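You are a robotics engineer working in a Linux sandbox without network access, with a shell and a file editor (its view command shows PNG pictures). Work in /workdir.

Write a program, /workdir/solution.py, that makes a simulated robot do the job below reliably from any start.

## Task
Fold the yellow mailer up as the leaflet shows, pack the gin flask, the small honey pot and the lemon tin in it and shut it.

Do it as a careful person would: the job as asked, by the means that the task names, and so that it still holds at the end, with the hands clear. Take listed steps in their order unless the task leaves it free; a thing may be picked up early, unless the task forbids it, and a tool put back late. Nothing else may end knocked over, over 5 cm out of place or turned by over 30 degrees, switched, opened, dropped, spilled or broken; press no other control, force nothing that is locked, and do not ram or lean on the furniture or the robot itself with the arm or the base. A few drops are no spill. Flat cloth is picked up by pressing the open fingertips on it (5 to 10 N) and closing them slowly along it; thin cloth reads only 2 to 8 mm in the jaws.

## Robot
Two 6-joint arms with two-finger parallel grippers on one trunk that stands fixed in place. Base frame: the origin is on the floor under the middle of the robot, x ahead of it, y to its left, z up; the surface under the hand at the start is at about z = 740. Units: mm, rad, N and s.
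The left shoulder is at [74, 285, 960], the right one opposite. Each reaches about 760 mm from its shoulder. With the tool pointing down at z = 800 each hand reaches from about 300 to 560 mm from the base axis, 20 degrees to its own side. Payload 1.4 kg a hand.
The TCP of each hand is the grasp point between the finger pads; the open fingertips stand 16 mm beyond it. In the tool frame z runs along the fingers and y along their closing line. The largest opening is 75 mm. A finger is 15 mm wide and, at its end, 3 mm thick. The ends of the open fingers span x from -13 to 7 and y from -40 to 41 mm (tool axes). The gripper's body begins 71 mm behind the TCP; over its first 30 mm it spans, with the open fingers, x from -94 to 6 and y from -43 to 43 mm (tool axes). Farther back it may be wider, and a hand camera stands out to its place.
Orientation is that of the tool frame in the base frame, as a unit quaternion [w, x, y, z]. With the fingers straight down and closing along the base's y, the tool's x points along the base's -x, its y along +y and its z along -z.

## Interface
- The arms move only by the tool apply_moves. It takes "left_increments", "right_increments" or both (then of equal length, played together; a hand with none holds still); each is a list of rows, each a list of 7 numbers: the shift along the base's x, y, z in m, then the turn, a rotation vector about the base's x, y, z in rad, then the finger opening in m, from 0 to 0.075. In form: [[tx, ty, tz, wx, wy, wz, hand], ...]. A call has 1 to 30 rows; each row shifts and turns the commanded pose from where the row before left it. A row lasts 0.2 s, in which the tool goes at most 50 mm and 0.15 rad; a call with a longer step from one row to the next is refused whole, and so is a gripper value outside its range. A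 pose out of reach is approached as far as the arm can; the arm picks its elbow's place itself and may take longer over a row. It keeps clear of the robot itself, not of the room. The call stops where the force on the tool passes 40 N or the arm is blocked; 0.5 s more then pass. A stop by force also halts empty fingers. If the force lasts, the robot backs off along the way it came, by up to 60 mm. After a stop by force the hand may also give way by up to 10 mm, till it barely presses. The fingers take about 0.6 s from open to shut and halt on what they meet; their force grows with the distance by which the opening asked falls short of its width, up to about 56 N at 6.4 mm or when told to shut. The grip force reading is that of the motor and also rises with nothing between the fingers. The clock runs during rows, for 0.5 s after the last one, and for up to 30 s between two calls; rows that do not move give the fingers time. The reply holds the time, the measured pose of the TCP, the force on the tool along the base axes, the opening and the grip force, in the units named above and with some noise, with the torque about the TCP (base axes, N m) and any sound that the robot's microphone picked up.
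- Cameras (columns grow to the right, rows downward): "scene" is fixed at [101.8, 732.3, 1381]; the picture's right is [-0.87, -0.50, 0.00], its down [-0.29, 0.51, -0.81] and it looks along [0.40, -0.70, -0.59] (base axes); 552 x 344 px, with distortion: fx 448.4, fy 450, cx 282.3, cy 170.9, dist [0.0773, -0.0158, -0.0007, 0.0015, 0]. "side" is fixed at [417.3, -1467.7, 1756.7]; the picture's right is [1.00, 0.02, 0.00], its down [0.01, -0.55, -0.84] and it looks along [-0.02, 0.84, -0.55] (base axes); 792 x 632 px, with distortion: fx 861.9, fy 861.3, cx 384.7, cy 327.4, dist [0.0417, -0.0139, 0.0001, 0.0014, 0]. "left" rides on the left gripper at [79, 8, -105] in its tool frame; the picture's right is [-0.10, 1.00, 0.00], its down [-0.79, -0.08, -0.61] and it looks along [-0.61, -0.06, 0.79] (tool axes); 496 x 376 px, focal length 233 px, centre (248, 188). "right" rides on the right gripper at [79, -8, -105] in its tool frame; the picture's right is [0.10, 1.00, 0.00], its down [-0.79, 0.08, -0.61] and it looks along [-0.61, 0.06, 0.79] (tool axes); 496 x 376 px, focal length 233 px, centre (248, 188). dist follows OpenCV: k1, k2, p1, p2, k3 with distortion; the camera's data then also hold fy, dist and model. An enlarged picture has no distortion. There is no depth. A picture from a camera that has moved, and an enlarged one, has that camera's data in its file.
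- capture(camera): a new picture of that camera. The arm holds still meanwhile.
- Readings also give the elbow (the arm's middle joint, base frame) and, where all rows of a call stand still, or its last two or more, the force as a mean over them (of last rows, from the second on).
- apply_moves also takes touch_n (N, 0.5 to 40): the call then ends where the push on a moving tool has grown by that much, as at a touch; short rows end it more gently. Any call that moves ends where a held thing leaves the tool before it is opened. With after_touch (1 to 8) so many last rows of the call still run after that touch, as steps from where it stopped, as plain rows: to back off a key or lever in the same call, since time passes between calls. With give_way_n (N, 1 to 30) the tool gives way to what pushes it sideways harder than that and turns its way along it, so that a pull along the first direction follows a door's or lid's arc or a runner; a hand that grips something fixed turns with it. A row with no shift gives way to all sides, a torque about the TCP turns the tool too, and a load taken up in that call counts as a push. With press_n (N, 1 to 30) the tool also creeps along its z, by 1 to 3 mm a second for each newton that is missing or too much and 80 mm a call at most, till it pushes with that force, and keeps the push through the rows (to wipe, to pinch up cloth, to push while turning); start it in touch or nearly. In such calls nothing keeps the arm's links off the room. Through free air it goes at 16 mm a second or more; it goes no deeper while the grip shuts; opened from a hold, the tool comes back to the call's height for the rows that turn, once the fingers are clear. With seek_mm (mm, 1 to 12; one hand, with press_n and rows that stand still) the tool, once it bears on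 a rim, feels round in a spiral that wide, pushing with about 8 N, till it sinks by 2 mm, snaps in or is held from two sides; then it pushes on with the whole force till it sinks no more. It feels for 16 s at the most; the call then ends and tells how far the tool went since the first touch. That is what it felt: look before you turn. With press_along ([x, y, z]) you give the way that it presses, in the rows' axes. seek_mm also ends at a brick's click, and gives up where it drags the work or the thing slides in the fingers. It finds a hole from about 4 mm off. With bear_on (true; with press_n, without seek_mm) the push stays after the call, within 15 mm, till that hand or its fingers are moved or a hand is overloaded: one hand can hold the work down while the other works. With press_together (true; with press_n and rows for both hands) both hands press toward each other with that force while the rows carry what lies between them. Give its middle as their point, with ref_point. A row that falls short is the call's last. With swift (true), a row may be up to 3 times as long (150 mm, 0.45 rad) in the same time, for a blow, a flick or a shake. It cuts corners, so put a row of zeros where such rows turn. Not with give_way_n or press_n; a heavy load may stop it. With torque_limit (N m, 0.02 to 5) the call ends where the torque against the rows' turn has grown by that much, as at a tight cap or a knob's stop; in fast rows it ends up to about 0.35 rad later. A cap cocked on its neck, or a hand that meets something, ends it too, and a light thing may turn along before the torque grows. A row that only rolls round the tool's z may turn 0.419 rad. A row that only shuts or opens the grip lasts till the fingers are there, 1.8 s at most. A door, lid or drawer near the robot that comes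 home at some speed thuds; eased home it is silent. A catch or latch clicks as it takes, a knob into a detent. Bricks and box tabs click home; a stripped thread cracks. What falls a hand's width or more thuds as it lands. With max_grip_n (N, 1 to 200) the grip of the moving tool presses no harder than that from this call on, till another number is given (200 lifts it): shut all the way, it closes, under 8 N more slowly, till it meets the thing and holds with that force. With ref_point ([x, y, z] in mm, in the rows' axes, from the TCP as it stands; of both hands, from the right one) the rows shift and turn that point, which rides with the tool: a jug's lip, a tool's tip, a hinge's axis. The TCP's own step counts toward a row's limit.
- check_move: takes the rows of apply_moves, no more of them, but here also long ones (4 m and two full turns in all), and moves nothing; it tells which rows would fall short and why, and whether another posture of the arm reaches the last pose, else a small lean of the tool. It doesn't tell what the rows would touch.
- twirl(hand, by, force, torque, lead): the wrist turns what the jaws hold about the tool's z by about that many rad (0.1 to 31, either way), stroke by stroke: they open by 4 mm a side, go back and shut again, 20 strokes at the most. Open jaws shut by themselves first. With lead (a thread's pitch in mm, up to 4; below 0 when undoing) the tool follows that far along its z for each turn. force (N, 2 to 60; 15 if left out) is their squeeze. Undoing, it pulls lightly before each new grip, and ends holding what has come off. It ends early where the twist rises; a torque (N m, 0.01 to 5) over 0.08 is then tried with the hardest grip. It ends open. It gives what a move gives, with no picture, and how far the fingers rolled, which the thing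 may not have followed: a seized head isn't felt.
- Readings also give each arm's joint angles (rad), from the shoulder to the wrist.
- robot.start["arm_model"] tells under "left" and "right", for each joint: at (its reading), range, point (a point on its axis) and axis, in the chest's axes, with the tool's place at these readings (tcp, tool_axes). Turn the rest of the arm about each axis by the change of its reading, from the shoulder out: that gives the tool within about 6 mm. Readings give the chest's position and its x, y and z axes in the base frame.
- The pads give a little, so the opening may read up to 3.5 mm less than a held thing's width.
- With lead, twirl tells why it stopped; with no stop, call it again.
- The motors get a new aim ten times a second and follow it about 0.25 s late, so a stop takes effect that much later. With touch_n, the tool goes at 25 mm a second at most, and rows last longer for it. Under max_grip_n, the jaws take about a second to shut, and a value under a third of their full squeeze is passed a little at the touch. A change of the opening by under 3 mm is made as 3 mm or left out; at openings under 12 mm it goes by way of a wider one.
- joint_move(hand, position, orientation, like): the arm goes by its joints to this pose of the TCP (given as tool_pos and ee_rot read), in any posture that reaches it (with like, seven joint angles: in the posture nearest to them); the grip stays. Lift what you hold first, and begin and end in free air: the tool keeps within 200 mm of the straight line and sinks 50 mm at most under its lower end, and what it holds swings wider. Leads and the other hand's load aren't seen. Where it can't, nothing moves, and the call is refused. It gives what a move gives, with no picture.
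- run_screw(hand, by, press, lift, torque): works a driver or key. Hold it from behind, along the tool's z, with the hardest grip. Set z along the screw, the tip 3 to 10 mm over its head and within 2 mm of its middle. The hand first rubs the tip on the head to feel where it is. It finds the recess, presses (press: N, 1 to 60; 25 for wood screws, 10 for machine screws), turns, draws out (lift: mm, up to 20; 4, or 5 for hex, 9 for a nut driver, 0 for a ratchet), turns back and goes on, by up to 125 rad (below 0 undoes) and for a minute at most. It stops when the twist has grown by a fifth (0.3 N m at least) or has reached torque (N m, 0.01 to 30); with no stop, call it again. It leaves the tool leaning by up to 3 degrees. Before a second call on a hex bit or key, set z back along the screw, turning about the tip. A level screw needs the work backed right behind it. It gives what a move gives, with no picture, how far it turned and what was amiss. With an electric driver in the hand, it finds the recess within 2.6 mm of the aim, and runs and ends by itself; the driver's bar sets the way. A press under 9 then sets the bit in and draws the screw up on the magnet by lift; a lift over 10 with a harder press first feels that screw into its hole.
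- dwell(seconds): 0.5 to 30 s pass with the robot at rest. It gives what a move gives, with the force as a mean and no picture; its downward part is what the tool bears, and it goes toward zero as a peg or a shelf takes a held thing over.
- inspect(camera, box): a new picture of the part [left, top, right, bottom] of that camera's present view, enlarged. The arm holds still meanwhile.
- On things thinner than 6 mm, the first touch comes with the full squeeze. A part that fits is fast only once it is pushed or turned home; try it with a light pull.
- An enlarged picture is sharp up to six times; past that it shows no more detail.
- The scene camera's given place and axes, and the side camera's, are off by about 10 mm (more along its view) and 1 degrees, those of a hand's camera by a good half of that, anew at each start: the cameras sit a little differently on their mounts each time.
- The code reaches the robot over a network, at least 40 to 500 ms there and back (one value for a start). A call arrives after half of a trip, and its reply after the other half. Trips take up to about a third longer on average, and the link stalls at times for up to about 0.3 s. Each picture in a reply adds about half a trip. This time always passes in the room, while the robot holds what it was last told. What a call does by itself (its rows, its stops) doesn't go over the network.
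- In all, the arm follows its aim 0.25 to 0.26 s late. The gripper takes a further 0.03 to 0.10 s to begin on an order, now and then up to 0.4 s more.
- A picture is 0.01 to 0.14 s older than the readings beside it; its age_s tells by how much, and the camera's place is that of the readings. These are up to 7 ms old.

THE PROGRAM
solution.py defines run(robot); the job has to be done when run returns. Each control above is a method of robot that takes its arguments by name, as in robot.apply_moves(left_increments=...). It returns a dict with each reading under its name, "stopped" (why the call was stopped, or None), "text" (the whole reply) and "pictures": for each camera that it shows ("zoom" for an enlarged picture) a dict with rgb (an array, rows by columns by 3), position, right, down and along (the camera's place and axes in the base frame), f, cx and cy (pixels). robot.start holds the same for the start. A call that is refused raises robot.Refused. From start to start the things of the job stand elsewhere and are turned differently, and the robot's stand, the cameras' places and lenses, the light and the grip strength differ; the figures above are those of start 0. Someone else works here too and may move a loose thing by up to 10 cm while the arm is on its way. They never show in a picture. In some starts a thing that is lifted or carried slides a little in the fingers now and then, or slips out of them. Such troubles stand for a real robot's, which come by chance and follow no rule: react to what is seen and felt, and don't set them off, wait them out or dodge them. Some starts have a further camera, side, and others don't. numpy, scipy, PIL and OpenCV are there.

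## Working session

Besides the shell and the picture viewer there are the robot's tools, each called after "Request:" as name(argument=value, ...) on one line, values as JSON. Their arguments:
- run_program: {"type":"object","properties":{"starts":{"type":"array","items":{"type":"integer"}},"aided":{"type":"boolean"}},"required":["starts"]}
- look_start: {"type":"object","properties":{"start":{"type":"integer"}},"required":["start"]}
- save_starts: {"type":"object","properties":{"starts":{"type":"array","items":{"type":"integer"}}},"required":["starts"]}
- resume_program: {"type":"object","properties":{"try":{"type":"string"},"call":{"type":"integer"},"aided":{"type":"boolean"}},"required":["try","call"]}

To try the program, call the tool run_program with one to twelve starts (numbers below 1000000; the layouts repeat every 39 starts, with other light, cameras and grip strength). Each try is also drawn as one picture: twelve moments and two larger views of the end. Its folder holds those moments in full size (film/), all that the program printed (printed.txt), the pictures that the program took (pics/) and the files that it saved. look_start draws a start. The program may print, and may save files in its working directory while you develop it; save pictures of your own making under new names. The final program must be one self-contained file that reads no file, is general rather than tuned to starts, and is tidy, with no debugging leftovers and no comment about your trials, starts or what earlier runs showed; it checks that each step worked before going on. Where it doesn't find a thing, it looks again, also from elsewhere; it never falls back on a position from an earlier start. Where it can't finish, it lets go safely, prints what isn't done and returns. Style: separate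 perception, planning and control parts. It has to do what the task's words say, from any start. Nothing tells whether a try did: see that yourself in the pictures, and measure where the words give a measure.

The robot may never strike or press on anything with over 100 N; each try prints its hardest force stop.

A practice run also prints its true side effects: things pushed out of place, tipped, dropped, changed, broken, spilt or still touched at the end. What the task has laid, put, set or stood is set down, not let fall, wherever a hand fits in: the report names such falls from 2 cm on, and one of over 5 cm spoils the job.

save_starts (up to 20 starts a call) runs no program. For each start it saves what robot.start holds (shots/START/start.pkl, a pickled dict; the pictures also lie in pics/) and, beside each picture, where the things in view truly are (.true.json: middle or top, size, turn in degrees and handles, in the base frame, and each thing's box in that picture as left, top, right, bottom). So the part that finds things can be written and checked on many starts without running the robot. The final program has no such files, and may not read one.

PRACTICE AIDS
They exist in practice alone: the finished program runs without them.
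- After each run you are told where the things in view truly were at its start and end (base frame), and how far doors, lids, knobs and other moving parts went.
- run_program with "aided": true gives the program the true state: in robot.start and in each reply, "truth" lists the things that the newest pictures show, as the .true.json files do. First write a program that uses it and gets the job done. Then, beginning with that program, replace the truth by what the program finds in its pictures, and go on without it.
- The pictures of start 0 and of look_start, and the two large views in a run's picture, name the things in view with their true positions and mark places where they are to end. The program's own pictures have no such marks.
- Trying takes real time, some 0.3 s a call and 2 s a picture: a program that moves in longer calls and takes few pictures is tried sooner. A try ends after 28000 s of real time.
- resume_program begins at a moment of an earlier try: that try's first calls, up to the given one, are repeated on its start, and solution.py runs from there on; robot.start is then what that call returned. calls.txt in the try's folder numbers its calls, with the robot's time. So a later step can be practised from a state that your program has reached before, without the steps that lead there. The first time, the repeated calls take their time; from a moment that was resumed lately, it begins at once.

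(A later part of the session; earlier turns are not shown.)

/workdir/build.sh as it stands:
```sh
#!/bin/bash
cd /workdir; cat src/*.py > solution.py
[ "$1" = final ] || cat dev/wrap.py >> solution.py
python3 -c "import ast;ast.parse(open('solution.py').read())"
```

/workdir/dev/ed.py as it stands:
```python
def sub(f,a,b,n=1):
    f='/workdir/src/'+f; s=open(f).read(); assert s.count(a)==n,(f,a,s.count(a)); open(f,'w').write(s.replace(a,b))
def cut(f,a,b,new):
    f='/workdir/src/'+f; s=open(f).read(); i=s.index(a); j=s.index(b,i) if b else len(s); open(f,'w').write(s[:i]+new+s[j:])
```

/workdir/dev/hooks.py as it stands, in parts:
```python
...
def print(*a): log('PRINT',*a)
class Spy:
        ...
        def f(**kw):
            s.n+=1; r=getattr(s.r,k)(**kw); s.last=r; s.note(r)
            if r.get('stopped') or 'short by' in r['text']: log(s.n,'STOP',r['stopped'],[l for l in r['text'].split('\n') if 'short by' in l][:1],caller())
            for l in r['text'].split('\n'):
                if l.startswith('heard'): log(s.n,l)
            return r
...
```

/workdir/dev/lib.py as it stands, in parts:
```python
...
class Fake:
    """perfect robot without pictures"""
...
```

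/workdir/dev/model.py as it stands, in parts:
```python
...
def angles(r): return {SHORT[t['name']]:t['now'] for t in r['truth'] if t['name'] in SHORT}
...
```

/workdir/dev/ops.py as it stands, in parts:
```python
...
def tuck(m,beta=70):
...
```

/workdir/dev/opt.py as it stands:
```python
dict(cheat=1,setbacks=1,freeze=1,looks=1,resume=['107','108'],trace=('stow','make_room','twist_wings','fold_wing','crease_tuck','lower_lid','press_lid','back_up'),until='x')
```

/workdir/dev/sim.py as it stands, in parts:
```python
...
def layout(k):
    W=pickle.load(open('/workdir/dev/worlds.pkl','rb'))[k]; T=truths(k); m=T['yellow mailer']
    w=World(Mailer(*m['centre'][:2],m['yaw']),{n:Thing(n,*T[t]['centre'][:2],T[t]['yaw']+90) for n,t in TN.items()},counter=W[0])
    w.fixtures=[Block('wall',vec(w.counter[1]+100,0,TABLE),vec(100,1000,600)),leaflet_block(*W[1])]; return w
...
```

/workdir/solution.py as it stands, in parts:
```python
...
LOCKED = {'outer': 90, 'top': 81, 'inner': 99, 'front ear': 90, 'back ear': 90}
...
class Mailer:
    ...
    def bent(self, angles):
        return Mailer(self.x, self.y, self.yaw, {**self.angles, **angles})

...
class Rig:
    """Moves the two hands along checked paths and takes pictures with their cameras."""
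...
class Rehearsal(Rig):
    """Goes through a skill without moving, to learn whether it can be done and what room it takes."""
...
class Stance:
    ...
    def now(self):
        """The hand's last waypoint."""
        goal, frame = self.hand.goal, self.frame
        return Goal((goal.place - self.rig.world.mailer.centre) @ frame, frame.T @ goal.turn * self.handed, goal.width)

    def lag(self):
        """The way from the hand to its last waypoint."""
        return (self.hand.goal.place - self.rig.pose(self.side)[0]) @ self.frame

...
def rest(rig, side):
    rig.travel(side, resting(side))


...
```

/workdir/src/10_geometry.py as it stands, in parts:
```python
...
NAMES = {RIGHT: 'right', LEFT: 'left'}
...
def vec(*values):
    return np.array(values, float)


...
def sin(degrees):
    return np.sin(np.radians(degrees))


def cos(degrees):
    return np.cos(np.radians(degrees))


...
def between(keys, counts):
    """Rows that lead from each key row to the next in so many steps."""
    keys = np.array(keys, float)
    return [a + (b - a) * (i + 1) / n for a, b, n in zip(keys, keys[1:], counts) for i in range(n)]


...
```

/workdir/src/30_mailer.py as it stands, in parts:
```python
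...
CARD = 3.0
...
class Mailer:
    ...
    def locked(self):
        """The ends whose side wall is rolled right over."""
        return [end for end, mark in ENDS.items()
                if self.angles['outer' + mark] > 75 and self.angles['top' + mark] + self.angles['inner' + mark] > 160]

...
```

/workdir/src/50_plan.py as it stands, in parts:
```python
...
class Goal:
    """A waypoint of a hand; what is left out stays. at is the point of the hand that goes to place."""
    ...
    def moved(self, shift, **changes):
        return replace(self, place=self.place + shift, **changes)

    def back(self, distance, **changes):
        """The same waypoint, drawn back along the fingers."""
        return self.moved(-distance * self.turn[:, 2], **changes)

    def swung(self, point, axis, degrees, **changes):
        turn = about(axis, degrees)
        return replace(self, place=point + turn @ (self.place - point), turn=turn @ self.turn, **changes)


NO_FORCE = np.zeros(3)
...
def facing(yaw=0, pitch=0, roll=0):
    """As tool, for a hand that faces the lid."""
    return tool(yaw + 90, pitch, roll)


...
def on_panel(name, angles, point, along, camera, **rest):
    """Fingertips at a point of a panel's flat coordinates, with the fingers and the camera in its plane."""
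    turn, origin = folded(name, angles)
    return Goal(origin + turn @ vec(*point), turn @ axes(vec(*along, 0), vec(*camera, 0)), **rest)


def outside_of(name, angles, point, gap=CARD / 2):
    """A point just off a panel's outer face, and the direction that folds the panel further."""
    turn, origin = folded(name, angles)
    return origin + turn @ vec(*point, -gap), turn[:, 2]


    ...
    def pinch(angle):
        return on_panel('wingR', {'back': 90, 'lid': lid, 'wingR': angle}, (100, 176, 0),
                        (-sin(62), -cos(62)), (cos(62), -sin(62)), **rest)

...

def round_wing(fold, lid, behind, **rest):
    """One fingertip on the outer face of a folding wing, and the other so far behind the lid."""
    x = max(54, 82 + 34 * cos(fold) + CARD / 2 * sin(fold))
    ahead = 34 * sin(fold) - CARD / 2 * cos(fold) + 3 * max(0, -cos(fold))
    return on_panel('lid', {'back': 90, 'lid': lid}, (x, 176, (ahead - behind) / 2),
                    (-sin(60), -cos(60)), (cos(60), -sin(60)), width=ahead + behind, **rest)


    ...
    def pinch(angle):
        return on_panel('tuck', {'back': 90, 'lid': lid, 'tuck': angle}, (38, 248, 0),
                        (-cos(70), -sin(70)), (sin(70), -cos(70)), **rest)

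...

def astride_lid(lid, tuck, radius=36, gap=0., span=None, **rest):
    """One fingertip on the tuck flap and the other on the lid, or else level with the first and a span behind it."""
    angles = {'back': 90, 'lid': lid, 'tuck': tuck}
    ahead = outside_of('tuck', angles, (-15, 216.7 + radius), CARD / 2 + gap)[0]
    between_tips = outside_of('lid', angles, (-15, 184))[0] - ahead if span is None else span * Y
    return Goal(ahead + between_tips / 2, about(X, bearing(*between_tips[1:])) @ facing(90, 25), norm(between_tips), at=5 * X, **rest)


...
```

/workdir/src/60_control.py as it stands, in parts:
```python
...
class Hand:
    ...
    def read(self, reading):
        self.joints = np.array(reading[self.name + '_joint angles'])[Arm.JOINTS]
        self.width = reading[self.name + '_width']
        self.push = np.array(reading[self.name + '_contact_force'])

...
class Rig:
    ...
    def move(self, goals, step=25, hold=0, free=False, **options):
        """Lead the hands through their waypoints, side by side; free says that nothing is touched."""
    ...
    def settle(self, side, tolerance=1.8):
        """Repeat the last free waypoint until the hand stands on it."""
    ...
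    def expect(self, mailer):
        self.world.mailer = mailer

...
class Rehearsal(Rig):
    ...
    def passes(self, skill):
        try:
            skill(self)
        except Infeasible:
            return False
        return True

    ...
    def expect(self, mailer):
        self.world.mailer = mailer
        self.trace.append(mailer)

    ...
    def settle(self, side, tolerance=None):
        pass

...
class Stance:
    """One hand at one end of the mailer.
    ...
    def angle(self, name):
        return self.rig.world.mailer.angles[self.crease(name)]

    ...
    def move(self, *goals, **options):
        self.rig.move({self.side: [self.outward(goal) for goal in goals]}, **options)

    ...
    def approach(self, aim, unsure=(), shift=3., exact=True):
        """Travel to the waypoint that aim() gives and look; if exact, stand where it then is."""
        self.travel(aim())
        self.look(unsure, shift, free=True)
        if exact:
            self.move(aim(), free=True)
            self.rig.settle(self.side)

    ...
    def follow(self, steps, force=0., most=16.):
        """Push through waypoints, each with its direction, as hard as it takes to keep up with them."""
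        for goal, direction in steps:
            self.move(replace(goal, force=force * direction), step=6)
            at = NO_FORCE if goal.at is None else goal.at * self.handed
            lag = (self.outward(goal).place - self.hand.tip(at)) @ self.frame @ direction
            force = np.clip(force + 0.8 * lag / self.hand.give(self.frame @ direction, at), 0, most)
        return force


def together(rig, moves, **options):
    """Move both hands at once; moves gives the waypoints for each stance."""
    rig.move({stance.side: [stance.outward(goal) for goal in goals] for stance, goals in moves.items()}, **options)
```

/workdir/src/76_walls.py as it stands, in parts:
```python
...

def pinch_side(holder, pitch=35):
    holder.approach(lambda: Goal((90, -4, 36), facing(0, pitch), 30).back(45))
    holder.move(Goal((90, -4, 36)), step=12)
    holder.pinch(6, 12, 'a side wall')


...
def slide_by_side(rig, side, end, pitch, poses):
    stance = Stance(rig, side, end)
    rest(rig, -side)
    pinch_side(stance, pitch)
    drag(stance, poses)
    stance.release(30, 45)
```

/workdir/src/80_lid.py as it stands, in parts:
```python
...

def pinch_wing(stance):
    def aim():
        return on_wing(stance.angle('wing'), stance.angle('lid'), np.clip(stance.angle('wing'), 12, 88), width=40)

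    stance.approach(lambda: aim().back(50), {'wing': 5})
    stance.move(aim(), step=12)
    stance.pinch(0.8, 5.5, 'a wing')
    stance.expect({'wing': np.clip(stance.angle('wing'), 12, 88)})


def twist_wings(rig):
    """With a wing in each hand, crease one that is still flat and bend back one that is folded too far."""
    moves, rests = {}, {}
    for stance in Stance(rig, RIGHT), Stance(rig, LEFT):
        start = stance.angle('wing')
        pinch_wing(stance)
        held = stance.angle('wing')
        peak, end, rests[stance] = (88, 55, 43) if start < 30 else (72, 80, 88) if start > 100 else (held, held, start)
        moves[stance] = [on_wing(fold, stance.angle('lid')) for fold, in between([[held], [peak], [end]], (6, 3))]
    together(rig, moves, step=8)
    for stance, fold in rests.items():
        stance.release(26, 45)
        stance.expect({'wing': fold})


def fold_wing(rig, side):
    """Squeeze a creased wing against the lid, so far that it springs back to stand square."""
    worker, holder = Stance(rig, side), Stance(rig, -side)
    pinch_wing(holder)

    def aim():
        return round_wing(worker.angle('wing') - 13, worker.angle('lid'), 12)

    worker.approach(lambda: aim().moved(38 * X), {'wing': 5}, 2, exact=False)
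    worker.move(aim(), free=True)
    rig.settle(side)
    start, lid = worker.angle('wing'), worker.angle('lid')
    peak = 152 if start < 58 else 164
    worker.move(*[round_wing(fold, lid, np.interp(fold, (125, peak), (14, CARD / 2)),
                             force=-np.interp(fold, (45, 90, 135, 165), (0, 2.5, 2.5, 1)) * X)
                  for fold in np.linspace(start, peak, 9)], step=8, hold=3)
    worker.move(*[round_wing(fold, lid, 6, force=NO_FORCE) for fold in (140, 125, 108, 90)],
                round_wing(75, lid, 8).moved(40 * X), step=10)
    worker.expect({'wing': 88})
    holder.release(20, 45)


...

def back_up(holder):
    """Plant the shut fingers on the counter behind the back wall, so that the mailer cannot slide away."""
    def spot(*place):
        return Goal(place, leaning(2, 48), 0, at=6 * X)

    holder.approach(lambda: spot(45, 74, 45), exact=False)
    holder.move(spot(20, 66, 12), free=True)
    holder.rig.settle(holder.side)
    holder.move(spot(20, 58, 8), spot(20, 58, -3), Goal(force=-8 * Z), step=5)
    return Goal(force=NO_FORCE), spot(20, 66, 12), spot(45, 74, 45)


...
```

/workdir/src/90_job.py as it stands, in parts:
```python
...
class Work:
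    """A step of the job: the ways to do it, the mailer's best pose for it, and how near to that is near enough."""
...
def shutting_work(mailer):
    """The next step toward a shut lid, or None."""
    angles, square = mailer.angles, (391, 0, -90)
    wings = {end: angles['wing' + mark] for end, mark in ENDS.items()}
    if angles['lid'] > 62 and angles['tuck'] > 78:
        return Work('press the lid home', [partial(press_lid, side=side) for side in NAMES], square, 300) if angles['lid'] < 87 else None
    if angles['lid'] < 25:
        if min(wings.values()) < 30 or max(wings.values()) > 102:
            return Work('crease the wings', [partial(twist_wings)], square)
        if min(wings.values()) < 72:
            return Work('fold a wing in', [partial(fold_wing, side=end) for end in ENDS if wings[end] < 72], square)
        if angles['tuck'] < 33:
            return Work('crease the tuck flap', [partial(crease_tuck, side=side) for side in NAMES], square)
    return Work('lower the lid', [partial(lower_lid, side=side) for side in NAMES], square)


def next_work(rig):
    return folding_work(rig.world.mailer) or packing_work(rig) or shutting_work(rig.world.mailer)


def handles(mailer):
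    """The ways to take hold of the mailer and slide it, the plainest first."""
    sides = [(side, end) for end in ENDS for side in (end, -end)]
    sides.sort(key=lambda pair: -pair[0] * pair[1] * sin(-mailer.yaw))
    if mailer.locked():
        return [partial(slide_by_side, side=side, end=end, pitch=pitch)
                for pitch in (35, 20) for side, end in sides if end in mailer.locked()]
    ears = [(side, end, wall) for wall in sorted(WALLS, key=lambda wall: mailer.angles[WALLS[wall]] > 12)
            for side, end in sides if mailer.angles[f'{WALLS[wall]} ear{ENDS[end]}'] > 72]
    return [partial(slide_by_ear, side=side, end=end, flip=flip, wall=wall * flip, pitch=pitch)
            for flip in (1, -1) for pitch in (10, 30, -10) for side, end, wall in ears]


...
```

```bash
cd /workdir && sed -n '/^def backstop/,$p' dev/ops.py | cut -c1-260; ls runs | grep -E "^09[0-3]"; for r in 091 092 093; do grep -v "^$" runs/${r}_*/log.txt 2>/dev/null | tail -22 | cut -c1-170; done
```

```text
def backstop(m,x=20,roll=48,F=8):
    e=m.e; R=TR(m,2,roll); a=(6,0,16)
    m.go([W(m.B(150,85,150),R,0),W(m.B(x+25,72,45),at=a),W(m.B(x,66,12),at=a)],free=True); e.settle(m.h)
    m.go([W(m.B(x,58,8),at=a),W(m.B(x,58,-3),at=a),W(F=(0,0,-F))],step=5); e.show(m.h,'stop',[],a)
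def close3(m,x=-15):
    e=m.e; P=['tuck','lid','wingR','wingL']; l=e.A.get('lid',0); V=lambda y,z:m.V(0,y,z); o=Side(e,-m.s)
    backstop(o)
    w=astride(m,l,48,gt=12,flat=59,x=x); m.go([W(w.p+V(-20,40),w.R,w.w,at=w.at),w],free=True); e.settle(m.h)
    m.go([astride(m,a,b,flat=59,x=x,F=V(0,-f)) for a,b,f in[(l,50,0),(l+8,58,2.5),(20,68,3.5),(30,80,3.5)]],step=6,hold=1); e.show(m.h,30,P,(5,0,16))
    e.look('side',(0,0,90),130); e.mark('astride')
    for seg in([(37,92,1.5,3,56)],[(42,103,3,3,52)],[(46,114,4,2.5,50)],[(54,116,4,2.5,None)]):
        m.go([astride(m,a,b,x=x,F=V(fy,-fz),flat=fl) for a,b,fy,fz,fl in seg],step=5,hold=1); e.show(m.h,seg[-1],P,(5,0,16))
    e.look('side',(0,0,90),130); e.look('left',half=200)
    for a,b,rt in((62,113,33),(69,108,27)): m.go(astride(m,a,b,rt,x=x),step=5,hold=1); e.show(m.h,a,P,(5,0,16))
    e.look('side',(0,0,70),130)
    for a,b,fz in((73,102,4),(82,96,5),(90,90,6),(90,90,12)): m.go(astride(m,a,b,8,gt=18,x=x,F=V(0,-fz)),step=5,hold=1); e.show(m.h,a,P,(5,0,16))
    m.go([W(F=(0,0,0)),m.up(120)],hold=5); e.show(m.h,'off',P); o.go([W(F=(0,0,0)),W(o.B(45,75,45)),W(o.B(150,85,150))]); both(e,lambda m:W(np.array([330,-m.s*300,930.]),tool(0,20,0))); e.look('side',(0,0,50),130); e.show(m.h,'end',P)
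def presslid(m,x=0):
    e=m.e; P=['tuck','lid','wingR','wingL']; e.sync()
    def on(lid,off,**kw): Q,t=panel_frames({'back':90,'lid':lid})['lid']; return W(m.B(*(Q@[x,195,-off]+t)),m.R(45,20,0),0,**kw)
    m.go([on(70,50),on(72,8)],step=20); e.show(m.h,'top',P)
    for lid,F in((80,2),(86,4),(90,5),(92,10),(92,15)): m.go(on(lid,1.5,F=(0,0,-F)),step=5,hold=2); e.show(m.h,lid,P)
    m.go([on(90,1.5,F=(0,0,0)),on(90,60)],step=10,hold=5); e.show(m.h,'off',P)
    m.go(W(np.array([330,-m.s*350,1000.]),tool(0,20,0)),hold=25); e.look('side',(0,0,50),130); e.show(m.h,'end',P)
090_start0
091_start0
092_start0
093_start26
093_start31
  settle [2.6, 3.6, 3.2] 1.8
5 stop l to [-20.  58.  -3.] at [-21.4  59.8  -5.1] F [-2. -8. 12.] w 0.0 box [ 0.1 -1. ] 0.2  [l back/f-1:3,70=2 lid/body=-3 outL/body=1 table/f1:3,14=-0]
  settle [3.1, 3.7, 2.2] 2.2
10 30 r to [-15.   -3.2 137.8] at [-12.8  -2.9 139. ] F [-4.  5.  4.] w 58.9 box [ 0.1 -1. ] 0.2 tuck=75.9 lid=30.3 wingL=85.3 wingR=84.0 [l back/f1:3,70=3 outL/body=2 ta
MARK astride call 11
12 (37, 92, 1.5, 3, 56) r to [-15.   -9.9 120.1] at [-12.3  -6.6 126.7] F [-2.  3.  4.] w 55.9 box [ 0.1 -1. ] 0.2 tuck=87.5 lid=34.3 wingL=86.1 wingR=85.9 [l back/f1:3,7
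13 (42, 103, 3, 3, 52) r to [-15.  -11.9 107.2] at [-11.  -10.4 108.8] F [ 1. -2.  6.] w 52.2 box [ 0.1 -1. ] 0.2 tuck=98.6 lid=42.1 wingL=87.5 wingR=87.5 [l back/f1:3,70
14 (46, 114, 4, 2.5, 50) r to [-15.  -10.   97.4] at [-10.5  -8.9  99.7] F [-0. -4.  6.] w 49.5 box [ 0.1 -1. ] 0.2 tuck=108.7 lid=45.8 wingL=87.8 wingR=87.8 [l back/f1:3
15 (54, 116, 4, 2.5, None) r to [-15.  -20.9  92.9] at [-11.7  -4.  106.2] F [-3.  3.  1.] w 39.1 box [ 0.1 -1. ] 0.7 tuck=129.5 lid=36.0 wingL=87.8 wingR=87.8 [l back/f1
18 62 r to [-15.  -25.8  83.8] at [-11.5  -8.1  97.9] F [ 0. -0.  7.] w 39.1 box [ 0.1 -1. ] 0.5 tuck=130.3 lid=42.2 wingL=87.8 wingR=87.8 [l back/f1:3,70=3 outL/body=2 t
19 69 r to [-15.  -29.7  76.9] at [-11.2  -6.8  95.2] F [ 6. -4.  5.] w 37.5 box [ 0.1 -1. ] 0.5 tuck=132.0 lid=44.3 wingL=87.8 wingR=87.8 [l back/f1:3,70=3 outL/body=2 t
21 73 r to [-15.  -40.3  81.4] at [-15.2   4.6 103.3] F [4. 0. 7.] w 51.3 box [-0.9 -1.1] 0.2 tuck=120.2 lid=22.3 wingL=87.8 wingR=87.8 [l back/f1:3,70=3 outL/body=2 tabl
22 82 r to [-15.  -43.3  67.4] at [-15.8 -22.9  76.5] F [-3.  4.  3.] w 51.8 box [-0.8 -4. ] 0.8 tuck=113.0 lid=63.4 wingL=88.3 wingR=88.3 [l back/f1:3,70=3 outL/body=2 t
23 90 r to [-15.  -44.1  54.8] at [-15.4 -28.   62.2] F [-3.  4.  3.] w 51.8 box [-0.8 -4. ] 1.0 lid=78.7 tuck=108.3 wingL=88.7 wingR=88.6 [l back/f1:3,70=3 outL/body=2 t
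24 90 r to [-15.  -44.1  54.8] at [-14.4 -29.7  60.8] F [-1.  5.  8.] w 51.5 box [-0.8 -4. ] 1.0 lid=78.8 tuck=108.2 wingL=88.7 wingR=88.6 [l back/f1:3,70=3 outL/body=2 t
25 off r to [-19.5 -44.5 120. ] at [-18.9 -41.1 128.9] F [ 1. -0. -2.] w 54.1 box [-0.8 -4. ] 1.0 lid=74.9 tuck=101.0 wingL=88.7 wingR=88.6 [l back/f1:3,70=3 outL/body=2 
28 end r to [304.8 -46.4 188.5] at [306.7 -46.6 189.5] F [-1. -1. -1.] w 54.1 box [-0.8 -4. ] 0.9 wingR=88.6 wingL=88.7 tuck=101.0
MARK down call 28
1 top r to [ -0.  -22.5  91.3] at [ -0.1 -22.5  90.3] F [1. 1. 3.] w 0.0 box [0. 0.] -0.1 lid=74.9 tuck=101.0 wingR=88.6 wingL=88.7
2 80 r to [  0.  -27.5  73.9] at [  1.7 -28.7  71.5] F [0. 1. 4.] w 0.0 box [0. 0.] -0.1 lid=82.3 tuck=96.5 wingR=88.7 wingL=88.7
3 86 r to [ -0.  -28.7  65.3] at [  1.7 -30.   61.7] F [0. 2. 4.] w 0.0 box [0. 0.] -0.1 lid=88.7 tuck=90.9 wingR=88.9 wingL=88.9
4 90 r to [  0.  -29.   59.5] at [  2.3 -30.2  57.3] F [-1.  1.  7.] w 0.0 box [0. 0.] -0.1 lid=91.2 tuck=88.3 wingR=88.9 wingL=89.0
5 92 r to [ -0.  -29.   56.6] at [  2.4 -30.8  56.5] F [-1.  1. 14.] w 0.0 box [0. 0.] -0.1 lid=91.3 tuck=88.3 wingR=88.9 wingL=89.0
6 92 r to [ -0.  -29.   56.6] at [  3.1 -31.2  55.7] F [-1.  1. 18.] w 0.0 box [0. 0.] -0.1 lid=91.3 tuck=88.3 wingR=88.9 wingL=89.0
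7 off r to [ -0. -29. 118.] at [  1.5 -28.8 118.7] F [ 1.  1. -3.] w 0.0 box [0. 0.] -0.1 lid=91.3 tuck=88.3 wingR=88.9 wingL=89.0
10 end r to [354.9 -45.2 258.5] at [356.5 -43.6 257.1] F [-2. -4. -3.] w 0.0 box [0. 0.] 0.0 wingL=89.0 lid=91.3 tuck=88.3
MARK shut call 10
[{'name': 'yellow mailer left lid wing', 'centre': [391.0, 86.0, 776.0], 'handles': [[381.0, 86.0, 756.0]], 'moves': 'turns', 'axis': [-1.0, 0.03, -0.04], 'pivot': [392.0
```

```bash
cd /workdir
python3 - <<'E'
exec(open('/workdir/dev/ed.py').read())
s=open('src/50_plan.py').read()
i=s.index('def astride_lid(')
s=s[:i]+'''def round_tuck(fold, lid, behind, **rest):
    """One fingertip on the outer face of the folding tuck flap, and the other so far behind the lid."""
    height, ahead = round_flap(fold)
    return on_panel('lid', {'back': 90, 'lid': lid}, (-10, 216.7 + height, (ahead - behind) / 2),
                    (-sin(25), -cos(25)), (cos(25), -sin(25)), width=ahead + behind, at=5 * X, **rest)


def on_lid(lid, gap=CARD / 2, weight=0., radius=86):
    """Shut fingers on the lid near its front edge, and the way in which they push."""
    place, direction = outside_of('lid', {'back': 90, 'lid': lid}, (30, 112 + radius), gap + 3 * cos(lid))
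    return Goal(place, facing(90, 42), 0, weight * direction, 4 * X), direction


def on_folded_tuck(y, z, push=0.):
    """Shut fingers before the tuck flap as it hangs over the front wall."""
    return Goal((35, y, z), facing(40, 50), 0, push * Y)
'''
s=s.replace('''def round_wing(fold, lid, behind, **rest):
    """One fingertip on the outer face of a folding wing, and the other so far behind the lid."""
    x = max(54, 82 + 34 * cos(fold) + CARD / 2 * sin(fold))
    ahead = 34 * sin(fold) - CARD / 2 * cos(fold) + 3 * max(0, -cos(fold))
    return on_panel('lid', {'back': 90, 'lid': lid}, (x, 176,''','''def round_flap(fold):
    """A fingertip's place on the outer face of a flap of the lid: beyond its crease, and ahead of the lid."""
    return max(-28, 34 * cos(fold) + CARD / 2 * sin(fold)), 34 * sin(fold) - CARD / 2 * cos(fold) + 3 * max(0, -cos(fold))


def round_wing(fold, lid, behind, **rest):
    """One fingertip on the outer face of a folding wing, and the other so far behind the lid."""
    beyond, ahead = round_flap(fold)
    return on_panel('lid', {'back': 90, 'lid': lid}, (82 + beyond, 176,''')
s=s.replace("height, ahead = round_flap","beyond, ahead = round_flap").replace("216.7 + height","216.7 + beyond")
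open('src/50_plan.py','w').write(s)
s=open('src/80_lid.py').read()
s=s.replace("peak = 152 if start < 58 else 164","peak = 163")
i=s.index('def back_up(')
s=s[:i]+'''def fold_tuck(rig, side):
    """Squeeze the creased tuck flap flat against the lid, so that it springs back to a little more than square."""
    worker = Stance(rig, side)

    def aim():
        return round_tuck(worker.angle('tuck') - 18, worker.angle('lid'), 16)

    worker.approach(lambda: aim().moved(35 * Z), {'tuck': 5, 'lid': 4}, 2, exact=False)
    worker.move(aim(), free=True)
    rig.settle(side)
    start, lid = worker.angle('tuck'), max(worker.angle('lid'), 8)
    worker.move(*[round_tuck(fold, lid, np.interp(fold, (90, 125), (14, CARD / 2)),
                             force=np.interp(fold, (40, 70, 110, 150), (0, 4, 4, 0)) * vec(0, 0.15, -1))
                  for fold in np.linspace(start, 170, 10)], step=8)
    worker.pinch(3.5, 14, 'the folded tuck flap')
    worker.move(*[round_tuck(fold, lid, 8, force=NO_FORCE) for fold in (160, 140, 120, 100)],
                round_tuck(80, lid, 12).moved(30 * Z), step=10)
    worker.expect({'tuck': 100})


def press_home(presser):
    presser.move(*[on_lid(lid, weight=weight)[0] for lid, weight in ((80, 3), (86, 5), (90, 7), (92, 12))], step=5, hold=3)
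    presser.move(on_lid(90)[0], on_lid(90, 50)[0], step=10)
    presser.expect({'lid': 90, 'tuck': 90})


def touch_lid(presser):
    presser.approach(lambda: on_lid(presser.angle('lid'), 16, radius=130)[0].moved(15 * Z), {'lid': 5}, 2, exact=False)
    presser.move(on_lid(presser.angle('lid'), 9, radius=96)[0], free=True)
    presser.rig.settle(presser.side)


def shut_lid(rig, side):
    """One hand lowers the lid while the other steers the tuck flap in behind the front wall."""
    presser, guide = Stance(rig, side), Stance(rig, -side)
    touch_lid(presser)
    start = presser.angle('lid')
    stroke = between([(start, 96), (max(start, 52), 86)], [4])
    weight = presser.follow([on_lid(lid, radius=radius) for lid, radius in stroke], 1, 6)
    presser.expect({'lid': max(start, 52)})
    guide.approach(lambda: on_folded_tuck(-85, 95), {'lid': 5, 'tuck': 6}, 5)
    push = guide.follow([(on_folded_tuck(y, z), Y) for y, z in ((-52, 88), (-44, 85), (-39, 83))], 0, 5)
    together(rig, {presser: [on_lid(lid, weight=weight + 1)[0] for lid in (60, 68)],
                   guide: [on_folded_tuck(-39, 79, push), on_folded_tuck(-44, 76, push)]}, step=4, hold=2)
    guide.move(on_folded_tuck(-60, 78), on_folded_tuck(-85, 95), step=10)
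    press_home(presser)


def press_lid(rig, side):
    presser = Stance(rig, side)
    touch_lid(presser)
    press_home(presser)
'''
open('src/80_lid.py','w').write(s)
sub('90_job.py',"""    if angles['lid'] < 25:
        if min(wings.values()) < 30""","""    if angles['lid'] < 25:
        if min(wings.values()) < 25""")
sub('90_job.py',"min(wings.values()) < 72","min(wings.values()) < 79")
sub('90_job.py',"wings[end] < 72","wings[end] < 79")
sub('90_job.py',"""    return Work('lower the lid', [partial(lower_lid, side=side) for side in NAMES], square)""","""    if angles['tuck'] < 85:
        return Work('fold the tuck flap in', [partial(fold_tuck, side=side) for side in NAMES], square)
    return Work('shut the lid', [partial(shut_lid, side=side) for side in NAMES], square)""")
sub('80_lid.py',"if start < 30 else","if start < 25 else")
sub('60_control.py',"""            self.move(replace(goal, force=force * direction), step=6)""","""            self.move(replace(goal, force=force * direction), step=6)""")
open('dev/opt.py','w').write("dict(cheat=1,setbacks=1,freeze=1,looks=1,resume=['110'],trace=('fold_wing','fold_tuck','shut_lid','follow','press_home'),until='x')")
E
./build.sh; cat dev/sim.py | head -40; python3 dev/sim.py v 12 | tail -12 | cut -c1-170
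```

```text
# offline planning check: the whole job on perfect rehearsal rigs
exec(open('/workdir/dev/lib.py').read())
import traceback
class Dry(Rehearsal):
    def __init__(s,rig): s.world,s.hands,s.heard,s.trace=rig.world,rig.hands,'',[]; s.rows=0
    route=Rig.route
    def travel(s,*a): Rig.travel(s,*a)
    def play(s,plans,*a): Rehearsal.play(s,plans,*a); s.rows+=len(list(plans.values())[0][0])+a[1]+3
def describe(k): return k.func.__name__+' '+' '.join(f'{a[0]}={np.round(b[-1]) if a=="poses" else np.round([b.x,b.y]) if a=="target" else b}' for a,b in k.keywords.items())
def layout(k):
    W=pickle.load(open('/workdir/dev/worlds.pkl','rb'))[k]; T=truths(k); m=T['yellow mailer']
    w=World(Mailer(*m['centre'][:2],m['yaw']),{n:Thing(n,*T[t]['centre'][:2],T[t]['yaw']+90) for n,t in TN.items()},counter=W[0])
    w.fixtures=[Block('wall',vec(w.counter[1]+100,0,TABLE),vec(100,1000,600)),leaflet_block(*W[1])]; return w
def dry(k,verbose=True):
    r=Rig(Fake(k)); r.world=layout(k); r=Dry(r); out=[]; t0=time.time()
    for s in NAMES: r.hands[s].goal=resting(s); r.hands[s].q=ARMS[s].solve(resting(s).place,resting(s).turn)[0]
    for i in range(60):
        for s in NAMES: step_back(r,s)
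        w=next_work(r)
        if not w: break
        t=time.time()
        try: sk=plan(r,w); out.append(describe(sk)+' %.1fs'%(time.time()-t)); sk(r)
        except Setback as e: out.append('FAIL '+w.name+' '+str(e)+str([(f.name,f.lineno) for f in traceback.extract_tb(e.__traceback__)][1:])); break
    print(k,'rows',r.rows,'cpu %.0f'%(time.time()-t0),'n',len(out),'slides',sum('slide' in o for o in out),'parks',sum('park' in o for o in out),r.world.mailer.pose,out[-1] if 'FAIL' in out[-1] else '')
    if verbose: print('\n'.join('   '+o for o in out))
    return r
if __name__=='__main__':
    for k in map(int,sys.argv[2:]): dry(k,sys.argv[1]=='v')
   pack_flask s=-1 g=(0, 10) 0.1s
   make_room s=-1 p=10 0.0s
   slide_by_side s=1 e=1 p=35 p=[ 395.    0. -120.] 0.2s
   pack_round s=1 n=pot g=(np.float64(15.0), 16) 0.1s
   pack_round s=1 n=tin g=(np.float64(15.0), 19) 0.1s
   slide_by_side s=1 e=1 p=35 p=[391.   0. -90.] 0.1s
   twist_wings  0.1s
   fold_wing s=1 0.1s
   fold_wing s=-1 0.1s
   crease_tuck s=1 0.1s
   fold_tuck s=1 0.0s
   shut_lid s=1 0.1s
```

Request:
resume_program(try="110_start29", call=520, aided=true)

```text
start 29: the program ran to its end; ended at 1432 s after 128 calls; force stops 0; side effects: kit box lid is still touched; picture: runs/111_start29/film.png
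truly, at the start (base frame, mm): yellow mailer middle [401.0, -20.0, 741.0], turned -76.0 degrees; gin flask middle [346.0, 313.0, 751.0], turned -55.0 degrees; yellow mailer inside top [405.0, -19.0, 743.0], turned -76.0 degrees; small honey pot middle [472.0, -344.0, 756.0], turned 55.0 degrees; lemon tin middle [394.0, -281.0, 749.0], turned 110.0 degrees; yellow mailer left front ear middle [295.0, 71.0, 741.0], turned to -0.0 degrees (shut 90.0, open 0.0); yellow mailer left outer wall middle [372.0, 99.0, 741.0], turned to -0.0 degrees (shut 90.0, open 0.0); yellow mailer left wall top middle [364.0, 130.0, 741.0], turned to 0.0 degrees (shut 90.0, open 0.0); yellow mailer left inner wall middle [357.0, 161.0, 741.0], turned to 0.0 degrees (shut 90.0, open 0.0); yellow mailer right front ear middle [349.0, -150.0, 741.0], turned to -0.0 degrees (shut 90.0, open 0.0); yellow mailer front wall middle [321.0, -40.0, 741.0], turned to 0.0 degrees (shut 90.0, open 0.0); yellow mailer left back ear middle [453.0, 110.0, 741.0], turned to 0.0 degrees (shut 90.0, open 0.0); yellow mailer right inner wall middle [445.0, -201.0, 741.0], turned to 0.0 degrees (shut 90.0, open 0.0); yellow mailer right wall top middle [438.0, -170.0, 741.0], turned to 0.0 degrees (shut 90.0, open 0.0); yellow mailer right outer wall middle [430.0, -139.0, 741.0], turned to -0.0 degrees (shut 90.0, open 0.0); yellow mailer back wall middle [482.0, 0.0, 741.0], turned to -0.0 degrees (shut 90.0, open 0.0)
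truly, at the end (base frame, mm): yellow mailer middle [355.0, -26.0, 741.0], turned -111.0 degrees; gin flask middle [385.0, -12.0, 754.0], turned 157.0 degrees; yellow mailer inside top [358.0, -27.0, 743.0], turned -111.0 degrees; small honey pot middle [345.0, 23.0, 759.0], turned 21.0 degrees; lemon tin middle [323.0, -46.0, 752.0], turned 74.0 degrees; yellow mailer lid middle [397.0, -42.0, 851.0], turned to 7.0 degrees (shut 90.0, open 0.0); yellow mailer tuck flap middle [367.0, -30.0, 897.0], turned to 96.1 degrees (shut 90.0, open 0.0); yellow mailer right lid wing middle [347.0, -115.0, 849.0], turned to 79.0 degrees (shut 90.0, open 0.0); yellow mailer front wall middle [304.0, -6.0, 770.0], turned to 89.6 degrees (shut 90.0, open 0.0); yellow mailer left wall top middle [386.0, 59.0, 800.0], turned to 79.7 degrees (shut 90.0, open 0.0); yellow mailer left lid wing middle [407.0, 44.0, 849.0], turned to 85.0 degrees (shut 90.0, open 0.0); yellow mailer back wall middle [404.0, -44.0, 771.0], turned to 91.3 degrees (shut 90.0, open 0.0); yellow mailer left front ear middle [358.0, 69.0, 769.0], turned to 89.5 degrees (shut 90.0, open 0.0); yellow mailer left inner wall middle [385.0, 55.0, 772.0], turned to 99.5 degrees (shut 90.0, open 0.0); yellow mailer right wall top middle [323.0, -110.0, 800.0], turned to 79.7 degrees (shut 90.0, open 0.0); yellow mailer left outer wall middle [388.0, 62.0, 771.0], turned to 89.6 degrees (shut 90.0, open 0.0)
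truly, parts that move: yellow mailer left front ear turns from 90 (shut) to 0 (open) degrees: -0 at the start, -0 to 89.5 on the way, 89.5 at the end; yellow mailer left outer wall turns from 90 (shut) to 0 (open) degrees: -0 at the start, -0 to 89.6 on the way, 89.6 at the end; yellow mailer left wall top turns from 90 (shut) to 0 (open) degrees: 0 at the start, 0 to 79.7 on the way, 79.7 at the end; yellow mailer left inner wall turns from 90 (shut) to 0 (open) degrees: 0 at the start, 0 to 99.7 on the way, 99.5 at the end; yellow mailer right front ear turns from 90 (shut) to 0 (open) degrees: -0 at the start, -0 to 89.5 on the way, 89.5 at the end; yellow mailer front wall turns from 90 (shut) to 0 (open) degrees: 0 at the start, 0 to 89.6 on the way, 89.6 at the end; yellow mailer left back ear turns from 90 (shut) to 0 (open) degrees: 0 at the start, 0 to 89.5 on the way, 89.5 at the end; yellow mailer right inner wall turns from 90 (shut) to 0 (open) degrees: 0 at the start, 0 to 101.3 on the way, 99.5 at the end
```

```bash
cd /workdir && cat runs/111_start29/log.txt | cut -c1-140
```

```text
RESUME /workdir/runs/110_start29/s520.pkl 0.0020
520 DO fold_wing s=1 0.1s
  522 v0 look pinch_wing l q0.90/230 d[ 0.9  0.7 -0.6] tip[-0.3 -0.2  0.1] err[ 0.9 -1.3 -0.1] 
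  529 v1 look fold_wing r q0.89/389 d[0.8 1.4 0.9] tip[-0.4 -0.1 -0.2] err[ 1.8 -0.9  0.3] wR=46/40
  . 531 fold_win r 55,46,122 lag -1,2,0 w15.7 box -3,1,-1 front=89 back=90 feR=90 beR=90 oR=90 tR=79 iR=100 wR=154 feL=90 beL=90 oL=90 tL=80
  . 532 fold_win r 132,40,120 lag 1,2,2 w39.4  wR=82
  . 533 fold_win l -94,43,122 lag -2,-1,-0 w20.0 
  . 534 fold_win l -125,16,142 lag -1,0,1 w20.0 
 538 v3 STOCK q0.88 [397.   1. -92.] err[-0.5 -2.9 -0. ] wL=47/42 | lid=-0 tuck=-0 wR=82 wL=42 flask[-23.  23.  12.]y-2 pot[-37. -26.  18.] 
538 DO fold_wing s=-1 0.1s
  541 v4 look pinch_wing r q0.69/164 d[0.8 1.6 1.6] tip[0. 0. 0.] err[ 0.4 -1.3  1.7] 
  549 v5 look fold_wing l q0.87/450 d[-1.3  0.4 -1.1] tip[ 0.7 -0.3 -0.4] err[-1.  -0.9  0.3] 
  . 553 fold_win l -56,45,123 lag 2,3,-1 w16.0 box 4,1,1 wL=152
  . 554 fold_win l -133,42,124 lag 1,-0,-2 w39.4  wL=80
  . 555 fold_win r 86,39,123 lag -1,-1,-1 w20.0 
  . 556 fold_win r 93,-3,142 lag -1,2,1 w20.0 
 561 v7 STOCK q0.90 [398.  -2. -91.] err[-0.3 -2.3  0.2]  | lid=-0 tuck=-0 wR=81 wL=80 flask[-23.  25.  12.]y-2 pot[-39. -25.  18.] tin[ 30.
561 DO crease_tuck s=1 0.1s
  564 v8 look pinch_wing l q0.64/152 d[-2.1 -1.  -0.8] tip[0. 0. 0.] err[-2.4 -3.3 -0.6] 
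  570 v9 look crease_tuc r q0.82/177 d[1.4 0.8 1. ] tip[-0.6 -0.4 -0.3] err[-1.  -2.5  0.5] 
 585 v11 STOCK q0.85 [400.  -5. -87.] err[-2.2 -3.1  0.5]  | lid=0 tuck=44 wR=81 wL=74 flask[-23.  24.  12.]y-1 pot[-39. -27.  18.] tin[ 31.
585 DO fold_wing s=-1 0.1s
  588 v12 look pinch_wing r q0.56/161 d[1.3 1.6 0.3] tip[0. 0. 0.] err[-1.  -1.4  0.7] 
  593 v13 look fold_wing l q0.92/342 d[-1.2  0.6  0.9] tip[ 0.6 -0.6 -0.5] err[-2.2 -0.8  1.7] 
  . 596 fold_win l -52,46,127 lag -2,2,-5 w15.8  tuck=32 wL=155
  . 597 fold_win l -131,43,125 lag -1,-1,-4 w39.7  tuck=33 wL=85
  . 598 fold_win r 86,36,123 lag 0,-2,-1 w20.0 
  . 599 fold_win r 93,-5,142 lag -1,-1,1 w20.0 
 604 v15 STOCK q0.87 [400.  -8. -87.] err[-0.8 -3.5  0.1] wR=87/81 | lid=0 tuck=33 wR=81 wL=85 flask[-22.  24.  12.]y-1 pot[-39. -27.  18.] 
604 DO slide_by_side s=1 e=1 p=35 p=[391. -25. -90.] 0.1s
  608 v16 look pinch_side r q0.83/270 d[1.2 0.5 0.1] tip[-0.3  0.1  0.1] err[ 0.4 -3.   0.2] 
  613 v17 look drag r q0.77/144 d[-1.7  0.9  0.7] tip[0. 0. 0.] err[-0.2 -4.   1.3] 
 620 v19 STOCK q0.88 [394. -22. -90.] err[-1.4 -2.4  0.5]  | lid=0 tuck=33 wR=79 wL=85 flask[-23.  25.  12.]y-0 pot[-40. -27.  18.] tin[ 30.
620 DO fold_tuck s=1 0.0s
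  623 v20 look fold_tuck r q0.98/200 d[-1.9  2.1  0.8] tip[ 0.9 -0.8 -0.5] err[-3.4 -0.3  1.2] 
628 STOP stopped in row 17 (right hand): the held thing left the tool; the commanded pose is now the measured one [] fold_tuck:2336
  . 629 fold_tuc r -14,38,145 lag -1,1,-10 w11.2 l -154,-69,218 lag 0,1,1 w74.7  lid=5 tuck=157 wR=79
  . 629 fold_tuc r -14,38,145 lag -1,1,-10 w11.2 
  . 630 fold_tuc r -14,38,145 lag -0,1,-10 w4.0  lid=8 tuck=172
  . 631 fold_tuc r -14,27,195 lag -0,1,5 w45.6  lid=2 tuck=97
 635 v22 STOCK q0.91 [394. -22. -90.] err[-1.2 -3.5  0.3]  | lid=2 tuck=97 wR=79 wL=85 flask[-23.  24.  12.]y-1 pot[-40. -27.  18.] tin[ 30.
635 DO shut_lid s=1 0.1s
  637 v23 look touch_lid r q0.94/150 d[-0.4  0.6 -0.2] tip[ 0.1 -0.2  0.1] err[-1.6 -2.9 -0.1] 
  . 642 shut_lid r 27,36,154 lag 0,-0,-2 w0.0 box 3,-1,-2 back=91 lid=8
  . 643 shut_lid r 25,20,148 lag 2,-3,-5 w0.0 box 4,-14,-8
  . 644 shut_lid r 28,1,132 lag -1,0,-1 w0.0 box 4,-34,-15
  . 645 shut_lid r 29,-11,116 lag -2,-1,0 w0.0 box 3,-49,-20
  648 v24 look shut_lid l q0.19/306 d[  7.1  -3.2 -10.2] tip[0. 0. 0.] err[-19.9  45.   20.7] lid=52/7
PRINT Setback while trying to shut the lid: the mailer is not as expected.
   at ['shut_lid:2365', 'approach:1754', 'look:1743', 'look:60'] front=90 back=91 lid=7 tuck=96 feR=90 beR=90 oR=90 tR=80 iR=100 wR=79 feL=9
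END calls 648 cpu 5 clock None
```

```bash
cd /workdir
python3 - <<'E'
exec(open('/workdir/dev/ed.py').read())
s=open('src/50_plan.py').read()
i=s.index('def round_tuck(')
s=s[:i]+'''def round_tuck(fold, lid, behind, slant, **rest):
    """One fingertip on the outer face of the folding tuck flap, and the other so far behind the lid."""
    beyond, ahead = round_flap(fold)
    return on_panel('lid', {'back': 90, 'lid': lid}, (0, 216.7 + beyond, (ahead - behind) / 2),
                    (-sin(slant), -cos(slant)), (cos(slant), -sin(slant)), width=ahead + behind, at=5 * X, **rest)


def on_lid(lid, gap=CARD / 2, weight=0., x=30):
    """Shut fingers on the lid near its front edge, bearing down on it."""
    place, _ = outside_of('lid', {'back': 90, 'lid': lid}, (x, 192), gap + 3 * cos(lid))
    return Goal(place, facing(90, 35), 0, -weight * Z, 4 * X)
'''
open('src/50_plan.py','w').write(s)
s=open('src/80_lid.py').read()
s=s.replace("peak = 163","peak = 166")
i=s.index('def fold_tuck(')
s=s[:i]+'''def pinch_tuck_flat(worker, slant):
    """Fold the creased tuck flap right over and pinch it to the lid."""
    def aim():
        return round_tuck(worker.angle('tuck') - 18, worker.angle('lid'), 16, slant)

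    worker.approach(lambda: aim().back(35), {'tuck': 5, 'lid': 4}, 2, exact=False)
    worker.move(aim(), free=True)
    worker.rig.settle(worker.side)
    start, lid = worker.angle('tuck'), max(worker.angle('lid'), 8)
    worker.move(*[round_tuck(fold, lid, np.interp(fold, (90, 125), (14, CARD / 2)), slant,
                             force=np.interp(fold, (40, 70, 110, 150), (0, 4, 4, 2)) * vec(0, 0.15, -1))
                  for fold in np.linspace(start, 170, 10)], step=8)
    worker.pinch(2.8, 14, 'the folded tuck flap')
    worker.expect({'lid': lid, 'tuck': 170})


def press_home(presser):
    presser.move(*[on_lid(lid, weight=weight) for lid, weight in ((80, 3), (86, 5), (90, 7), (92, 12))], step=5, hold=3)
    presser.move(on_lid(90), on_lid(90, 50), step=10)
    presser.expect({'lid': 90, 'tuck': 90})


def shut_lid(rig, side, slant):
    """Lower the lid with the tuck flap pinched to it; the other hand keeps it down while the flap springs in behind the front wall."""
    worker, presser = Stance(rig, side), Stance(rig, -side)
    pinch_tuck_flat(worker, slant)
    held, start = worker.now.moved(-worker.lag()), worker.angle('lid')
    worker.move(*[held.swung(LID_CREASE, X, lid - start, force=-np.interp(lid, (20, 60), (5, 1)) * Z)
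                  for lid in np.linspace(start, RELEASE_ANGLE, 9)[1:]], step=6, hold=1)
    worker.expect({'lid': RELEASE_ANGLE})
    presser.approach(lambda: on_lid(RELEASE_ANGLE, 30, x=45), {'lid': 4}, 4)
    presser.move(on_lid(RELEASE_ANGLE, 6, x=45), on_lid(RELEASE_ANGLE, weight=2, x=45), step=6)
    worker.move(Goal(width=14, force=NO_FORCE), hold=2)
    worker.move(worker.now.back(30, width=20), worker.now.back(70), step=6)
    worker.expect({'tuck': 105})
    rest(rig, side)
    press_home(presser)


def press_lid(rig, side):
    presser = Stance(rig, side)
    presser.approach(lambda: on_lid(presser.angle('lid'), 35), {'lid': 5}, 2)
    press_home(presser)
'''
s=s.replace("def pinch_wing(","LID_CREASE = vec(0, 54, 58)\nRELEASE_ANGLE = 68\n\n\ndef pinch_wing(")
open('src/80_lid.py','w').write(s)
sub('90_job.py',"min(wings.values()) < 79","min(wings.values()) < 68")
sub('90_job.py',"wings[end] < 79","wings[end] < 68")
sub('90_job.py',"angles['tuck'] < 33","angles['tuck'] < 27")
cut('90_job.py',"    if angles['tuck'] < 85:","\n\ndef next_work","""    return Work('shut the lid', [partial(shut_lid, side=side, slant=slant) for slant in (35, 25, 45) for side in NAMES], square)
""")
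open('dev/opt.py','w').write("dict(cheat=1,setbacks=1,freeze=1,looks=1,resume=['110'],trace=('fold_wing','pinch_tuck_flat','shut_lid','press_home'),until='x')")
E
./build.sh; cat > dev/c2.py <<'E'
exec(open('/workdir/dev/sim.py').read().split("if __name__")[0])
r=Rig(Fake(12)); r.world=layout(12); r.world.things={}; r.world.fixtures=[]
A={n+e:a for n,a in LOCKED.items() for e in 'RL'}; A.update(front=89.5,back=89.5,wingR=85,wingL=85,tuck=44)
r.world.mailer=r.world.mailer.bent(A)
for pose in [(391,0,-90),(391,-25,-90),(411,0,-90),(431,0,-90),(371,0,-90),(391,0,-105),(411,0,-105),(411,-40,-105)]:
  out=[]
  for sl in (25,35,45):
    try: shut_lid(Rehearsal(r,pose),1,sl); out.append('ok')
    except Infeasible as e: out.append(str(e)[-28:]+str([f.lineno-0 for f in traceback.extract_tb(e.__traceback__)][1:3]))
  print(pose,out)
E
python3 dev/c2.py; grep -n "^def shut_lid" solution.py
```

```text
(391, 0, -90) ['ok', 'the right hand cannot reach[2357, 1741]', 'the right hand cannot reach[2351, 1741]']
(391, -25, -90) ['ok', 'the right hand cannot reach[2351, 1741]', 'the right hand cannot reach[2351, 1741]']
(411, 0, -90) ['the right hand cannot reach[2349, 2329]', 'ok', 'the right hand cannot reach[2351, 1741]']
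(431, 0, -90) ['the right hand cannot reach[2349, 2329]', 'ok', 'the right hand cannot reach[2357, 1741]']
(371, 0, -90) ['he robot with its right hand[2357, 1741]', 'the right hand cannot reach[2357, 1741]', 'the right hand cannot reach[2351, 1741]']
(391, 0, -105) ['ok', 'ok', 'the right hand cannot reach[2357, 1741]']
(411, 0, -105) ['ok', 'ok', 'the right hand cannot reach[2357, 1741]']
(411, -40, -105) ['ok', 'ok', 'the right hand cannot reach[2351, 1741]']
2346:def shut_lid(rig, side, slant):
```

```bash
cd /workdir && cat > dev/c2.py <<'E'
exec(open('/workdir/dev/sim.py').read().split("if __name__")[0])
r=Rig(Fake(12)); r.world=layout(12); r.world.things={}; r.world.fixtures=[]
A={n+e:a for n,a in LOCKED.items() for e in 'RL'}; A.update(front=89.5,back=89.5,wingR=85,wingL=85,tuck=44)
r.world.mailer=r.world.mailer.bent(A)
def room(pose,sl):
    best=None
    for R in (0.07,0.12,0.18,0.25,0.32):
        h=Rehearsal(r,pose); h.ROOM=R
        if not h.passes(partial(shut_lid,side=1,slant=sl)): break
        best=R
    return '%3d'%(100*best) if best else '  .'
for sl in (25,35,45):
  print('slant',sl)
  for yaw in (-90,-105,-120,-135):
    print(yaw,' | '.join(''.join(room((x,y,yaw),sl) for x in (370,390,410,430,450)) for y in (-60,-20,20)))
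E
python3 dev/c2.py
```

```text
slant 25
-90   .  7 12  .  . |   . 18  7  .  . |   .  7  .  .  .
-105   . 32 32 25 12 |   . 32 25 18  . |   . 32 18  .  .
-120   . 18 25 18  . |   . 18 18 25 12 |   . 18 18 25 12
-135   .  .  .  .  . |   .  .  .  .  . |   .  .  .  .  .
slant 35
-90   .  .  .  .  . |   .  .  .  .  . |   . 12 12 12  .
-105   . 12 12 12 18 |   . 25 25 25 32 |   . 32 32 32 32
-120   .  . 32 18  . |   .  . 32 25 12 |   .  . 32 25 12
-135   .  .  .  .  . |   .  .  .  .  . |   .  .  .  .  .
slant 45
-90   .  .  .  .  . |   .  .  .  .  . |   .  .  .  .  .
-105   .  .  .  .  . |   .  .  .  .  . |   . 12 12 12 12
-120   . 12 12 12  . |   . 32 32 25 12 |   . 32 32 25 12
-135   .  .  .  .  . |   .  .  .  .  . |   .  .  .  .  .
```

```bash
cd /workdir && python3 - <<'E'
exec(open('/workdir/dev/ed.py').read())
sub('90_job.py',"for slant in (35, 25, 45) for side in NAMES], square)","for slant in (32, 25, 42) for side in NAMES], (412, -10, -107))")
sub('90_job.py',"for pitch in (35, 20) for side, end in sides if end in mailer.locked()]","for pitch in (44, 35, 20) for side, end in sides if end in mailer.locked()]")
sub('76_walls.py',"""def pinch_side(holder, pitch=35):
    holder.approach(lambda: Goal((90, -4, 36), facing(0, pitch), 30).back(45))
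    holder.move(Goal((90, -4, 36)), step=12)""","""def pinch_side(holder, pitch=35, y=-4):
    holder.approach(lambda: Goal((90, y, 36), facing(0, pitch), 30).back(45))
    holder.move(Goal((90, y, 36)), step=12)""")
sub('76_walls.py',"pinch_side(stance, pitch)","pinch_side(stance, pitch, -10)")
E
./build.sh; python3 dev/sim.py v 12 | tail -16 | cut -c1-170
```

```text
   crease_front_wall s=-1 s=[(-20, 46), (-14, 94)] 0.1s
   lock_first_side s=1 s=[(45, 43), (52, 90)] s=25 0.2s
   lock_second_side s=-1 0.2s
   slide_by_side s=1 e=1 p=44 p=[395.   0. -45.] 0.1s
   pack_flask s=-1 g=(0, 10) 0.1s
   make_room s=-1 p=10 0.0s
   slide_by_side s=-1 e=-1 p=44 p=[ 395.    0. -120.] 0.2s
   pack_round s=1 n=pot g=(np.float64(15.0), 16) 0.1s
   pack_round s=1 n=tin g=(np.float64(15.0), 19) 0.1s
   slide_by_side s=1 e=1 p=44 p=[391.   0. -90.] 0.1s
   twist_wings  0.1s
   fold_wing s=1 0.1s
   fold_wing s=-1 0.1s
   crease_tuck s=1 0.1s
   slide_by_side s=1 e=1 p=44 p=[ 412.  -10. -107.] 0.1s
   shut_lid s=1 s=32 0.1s
```

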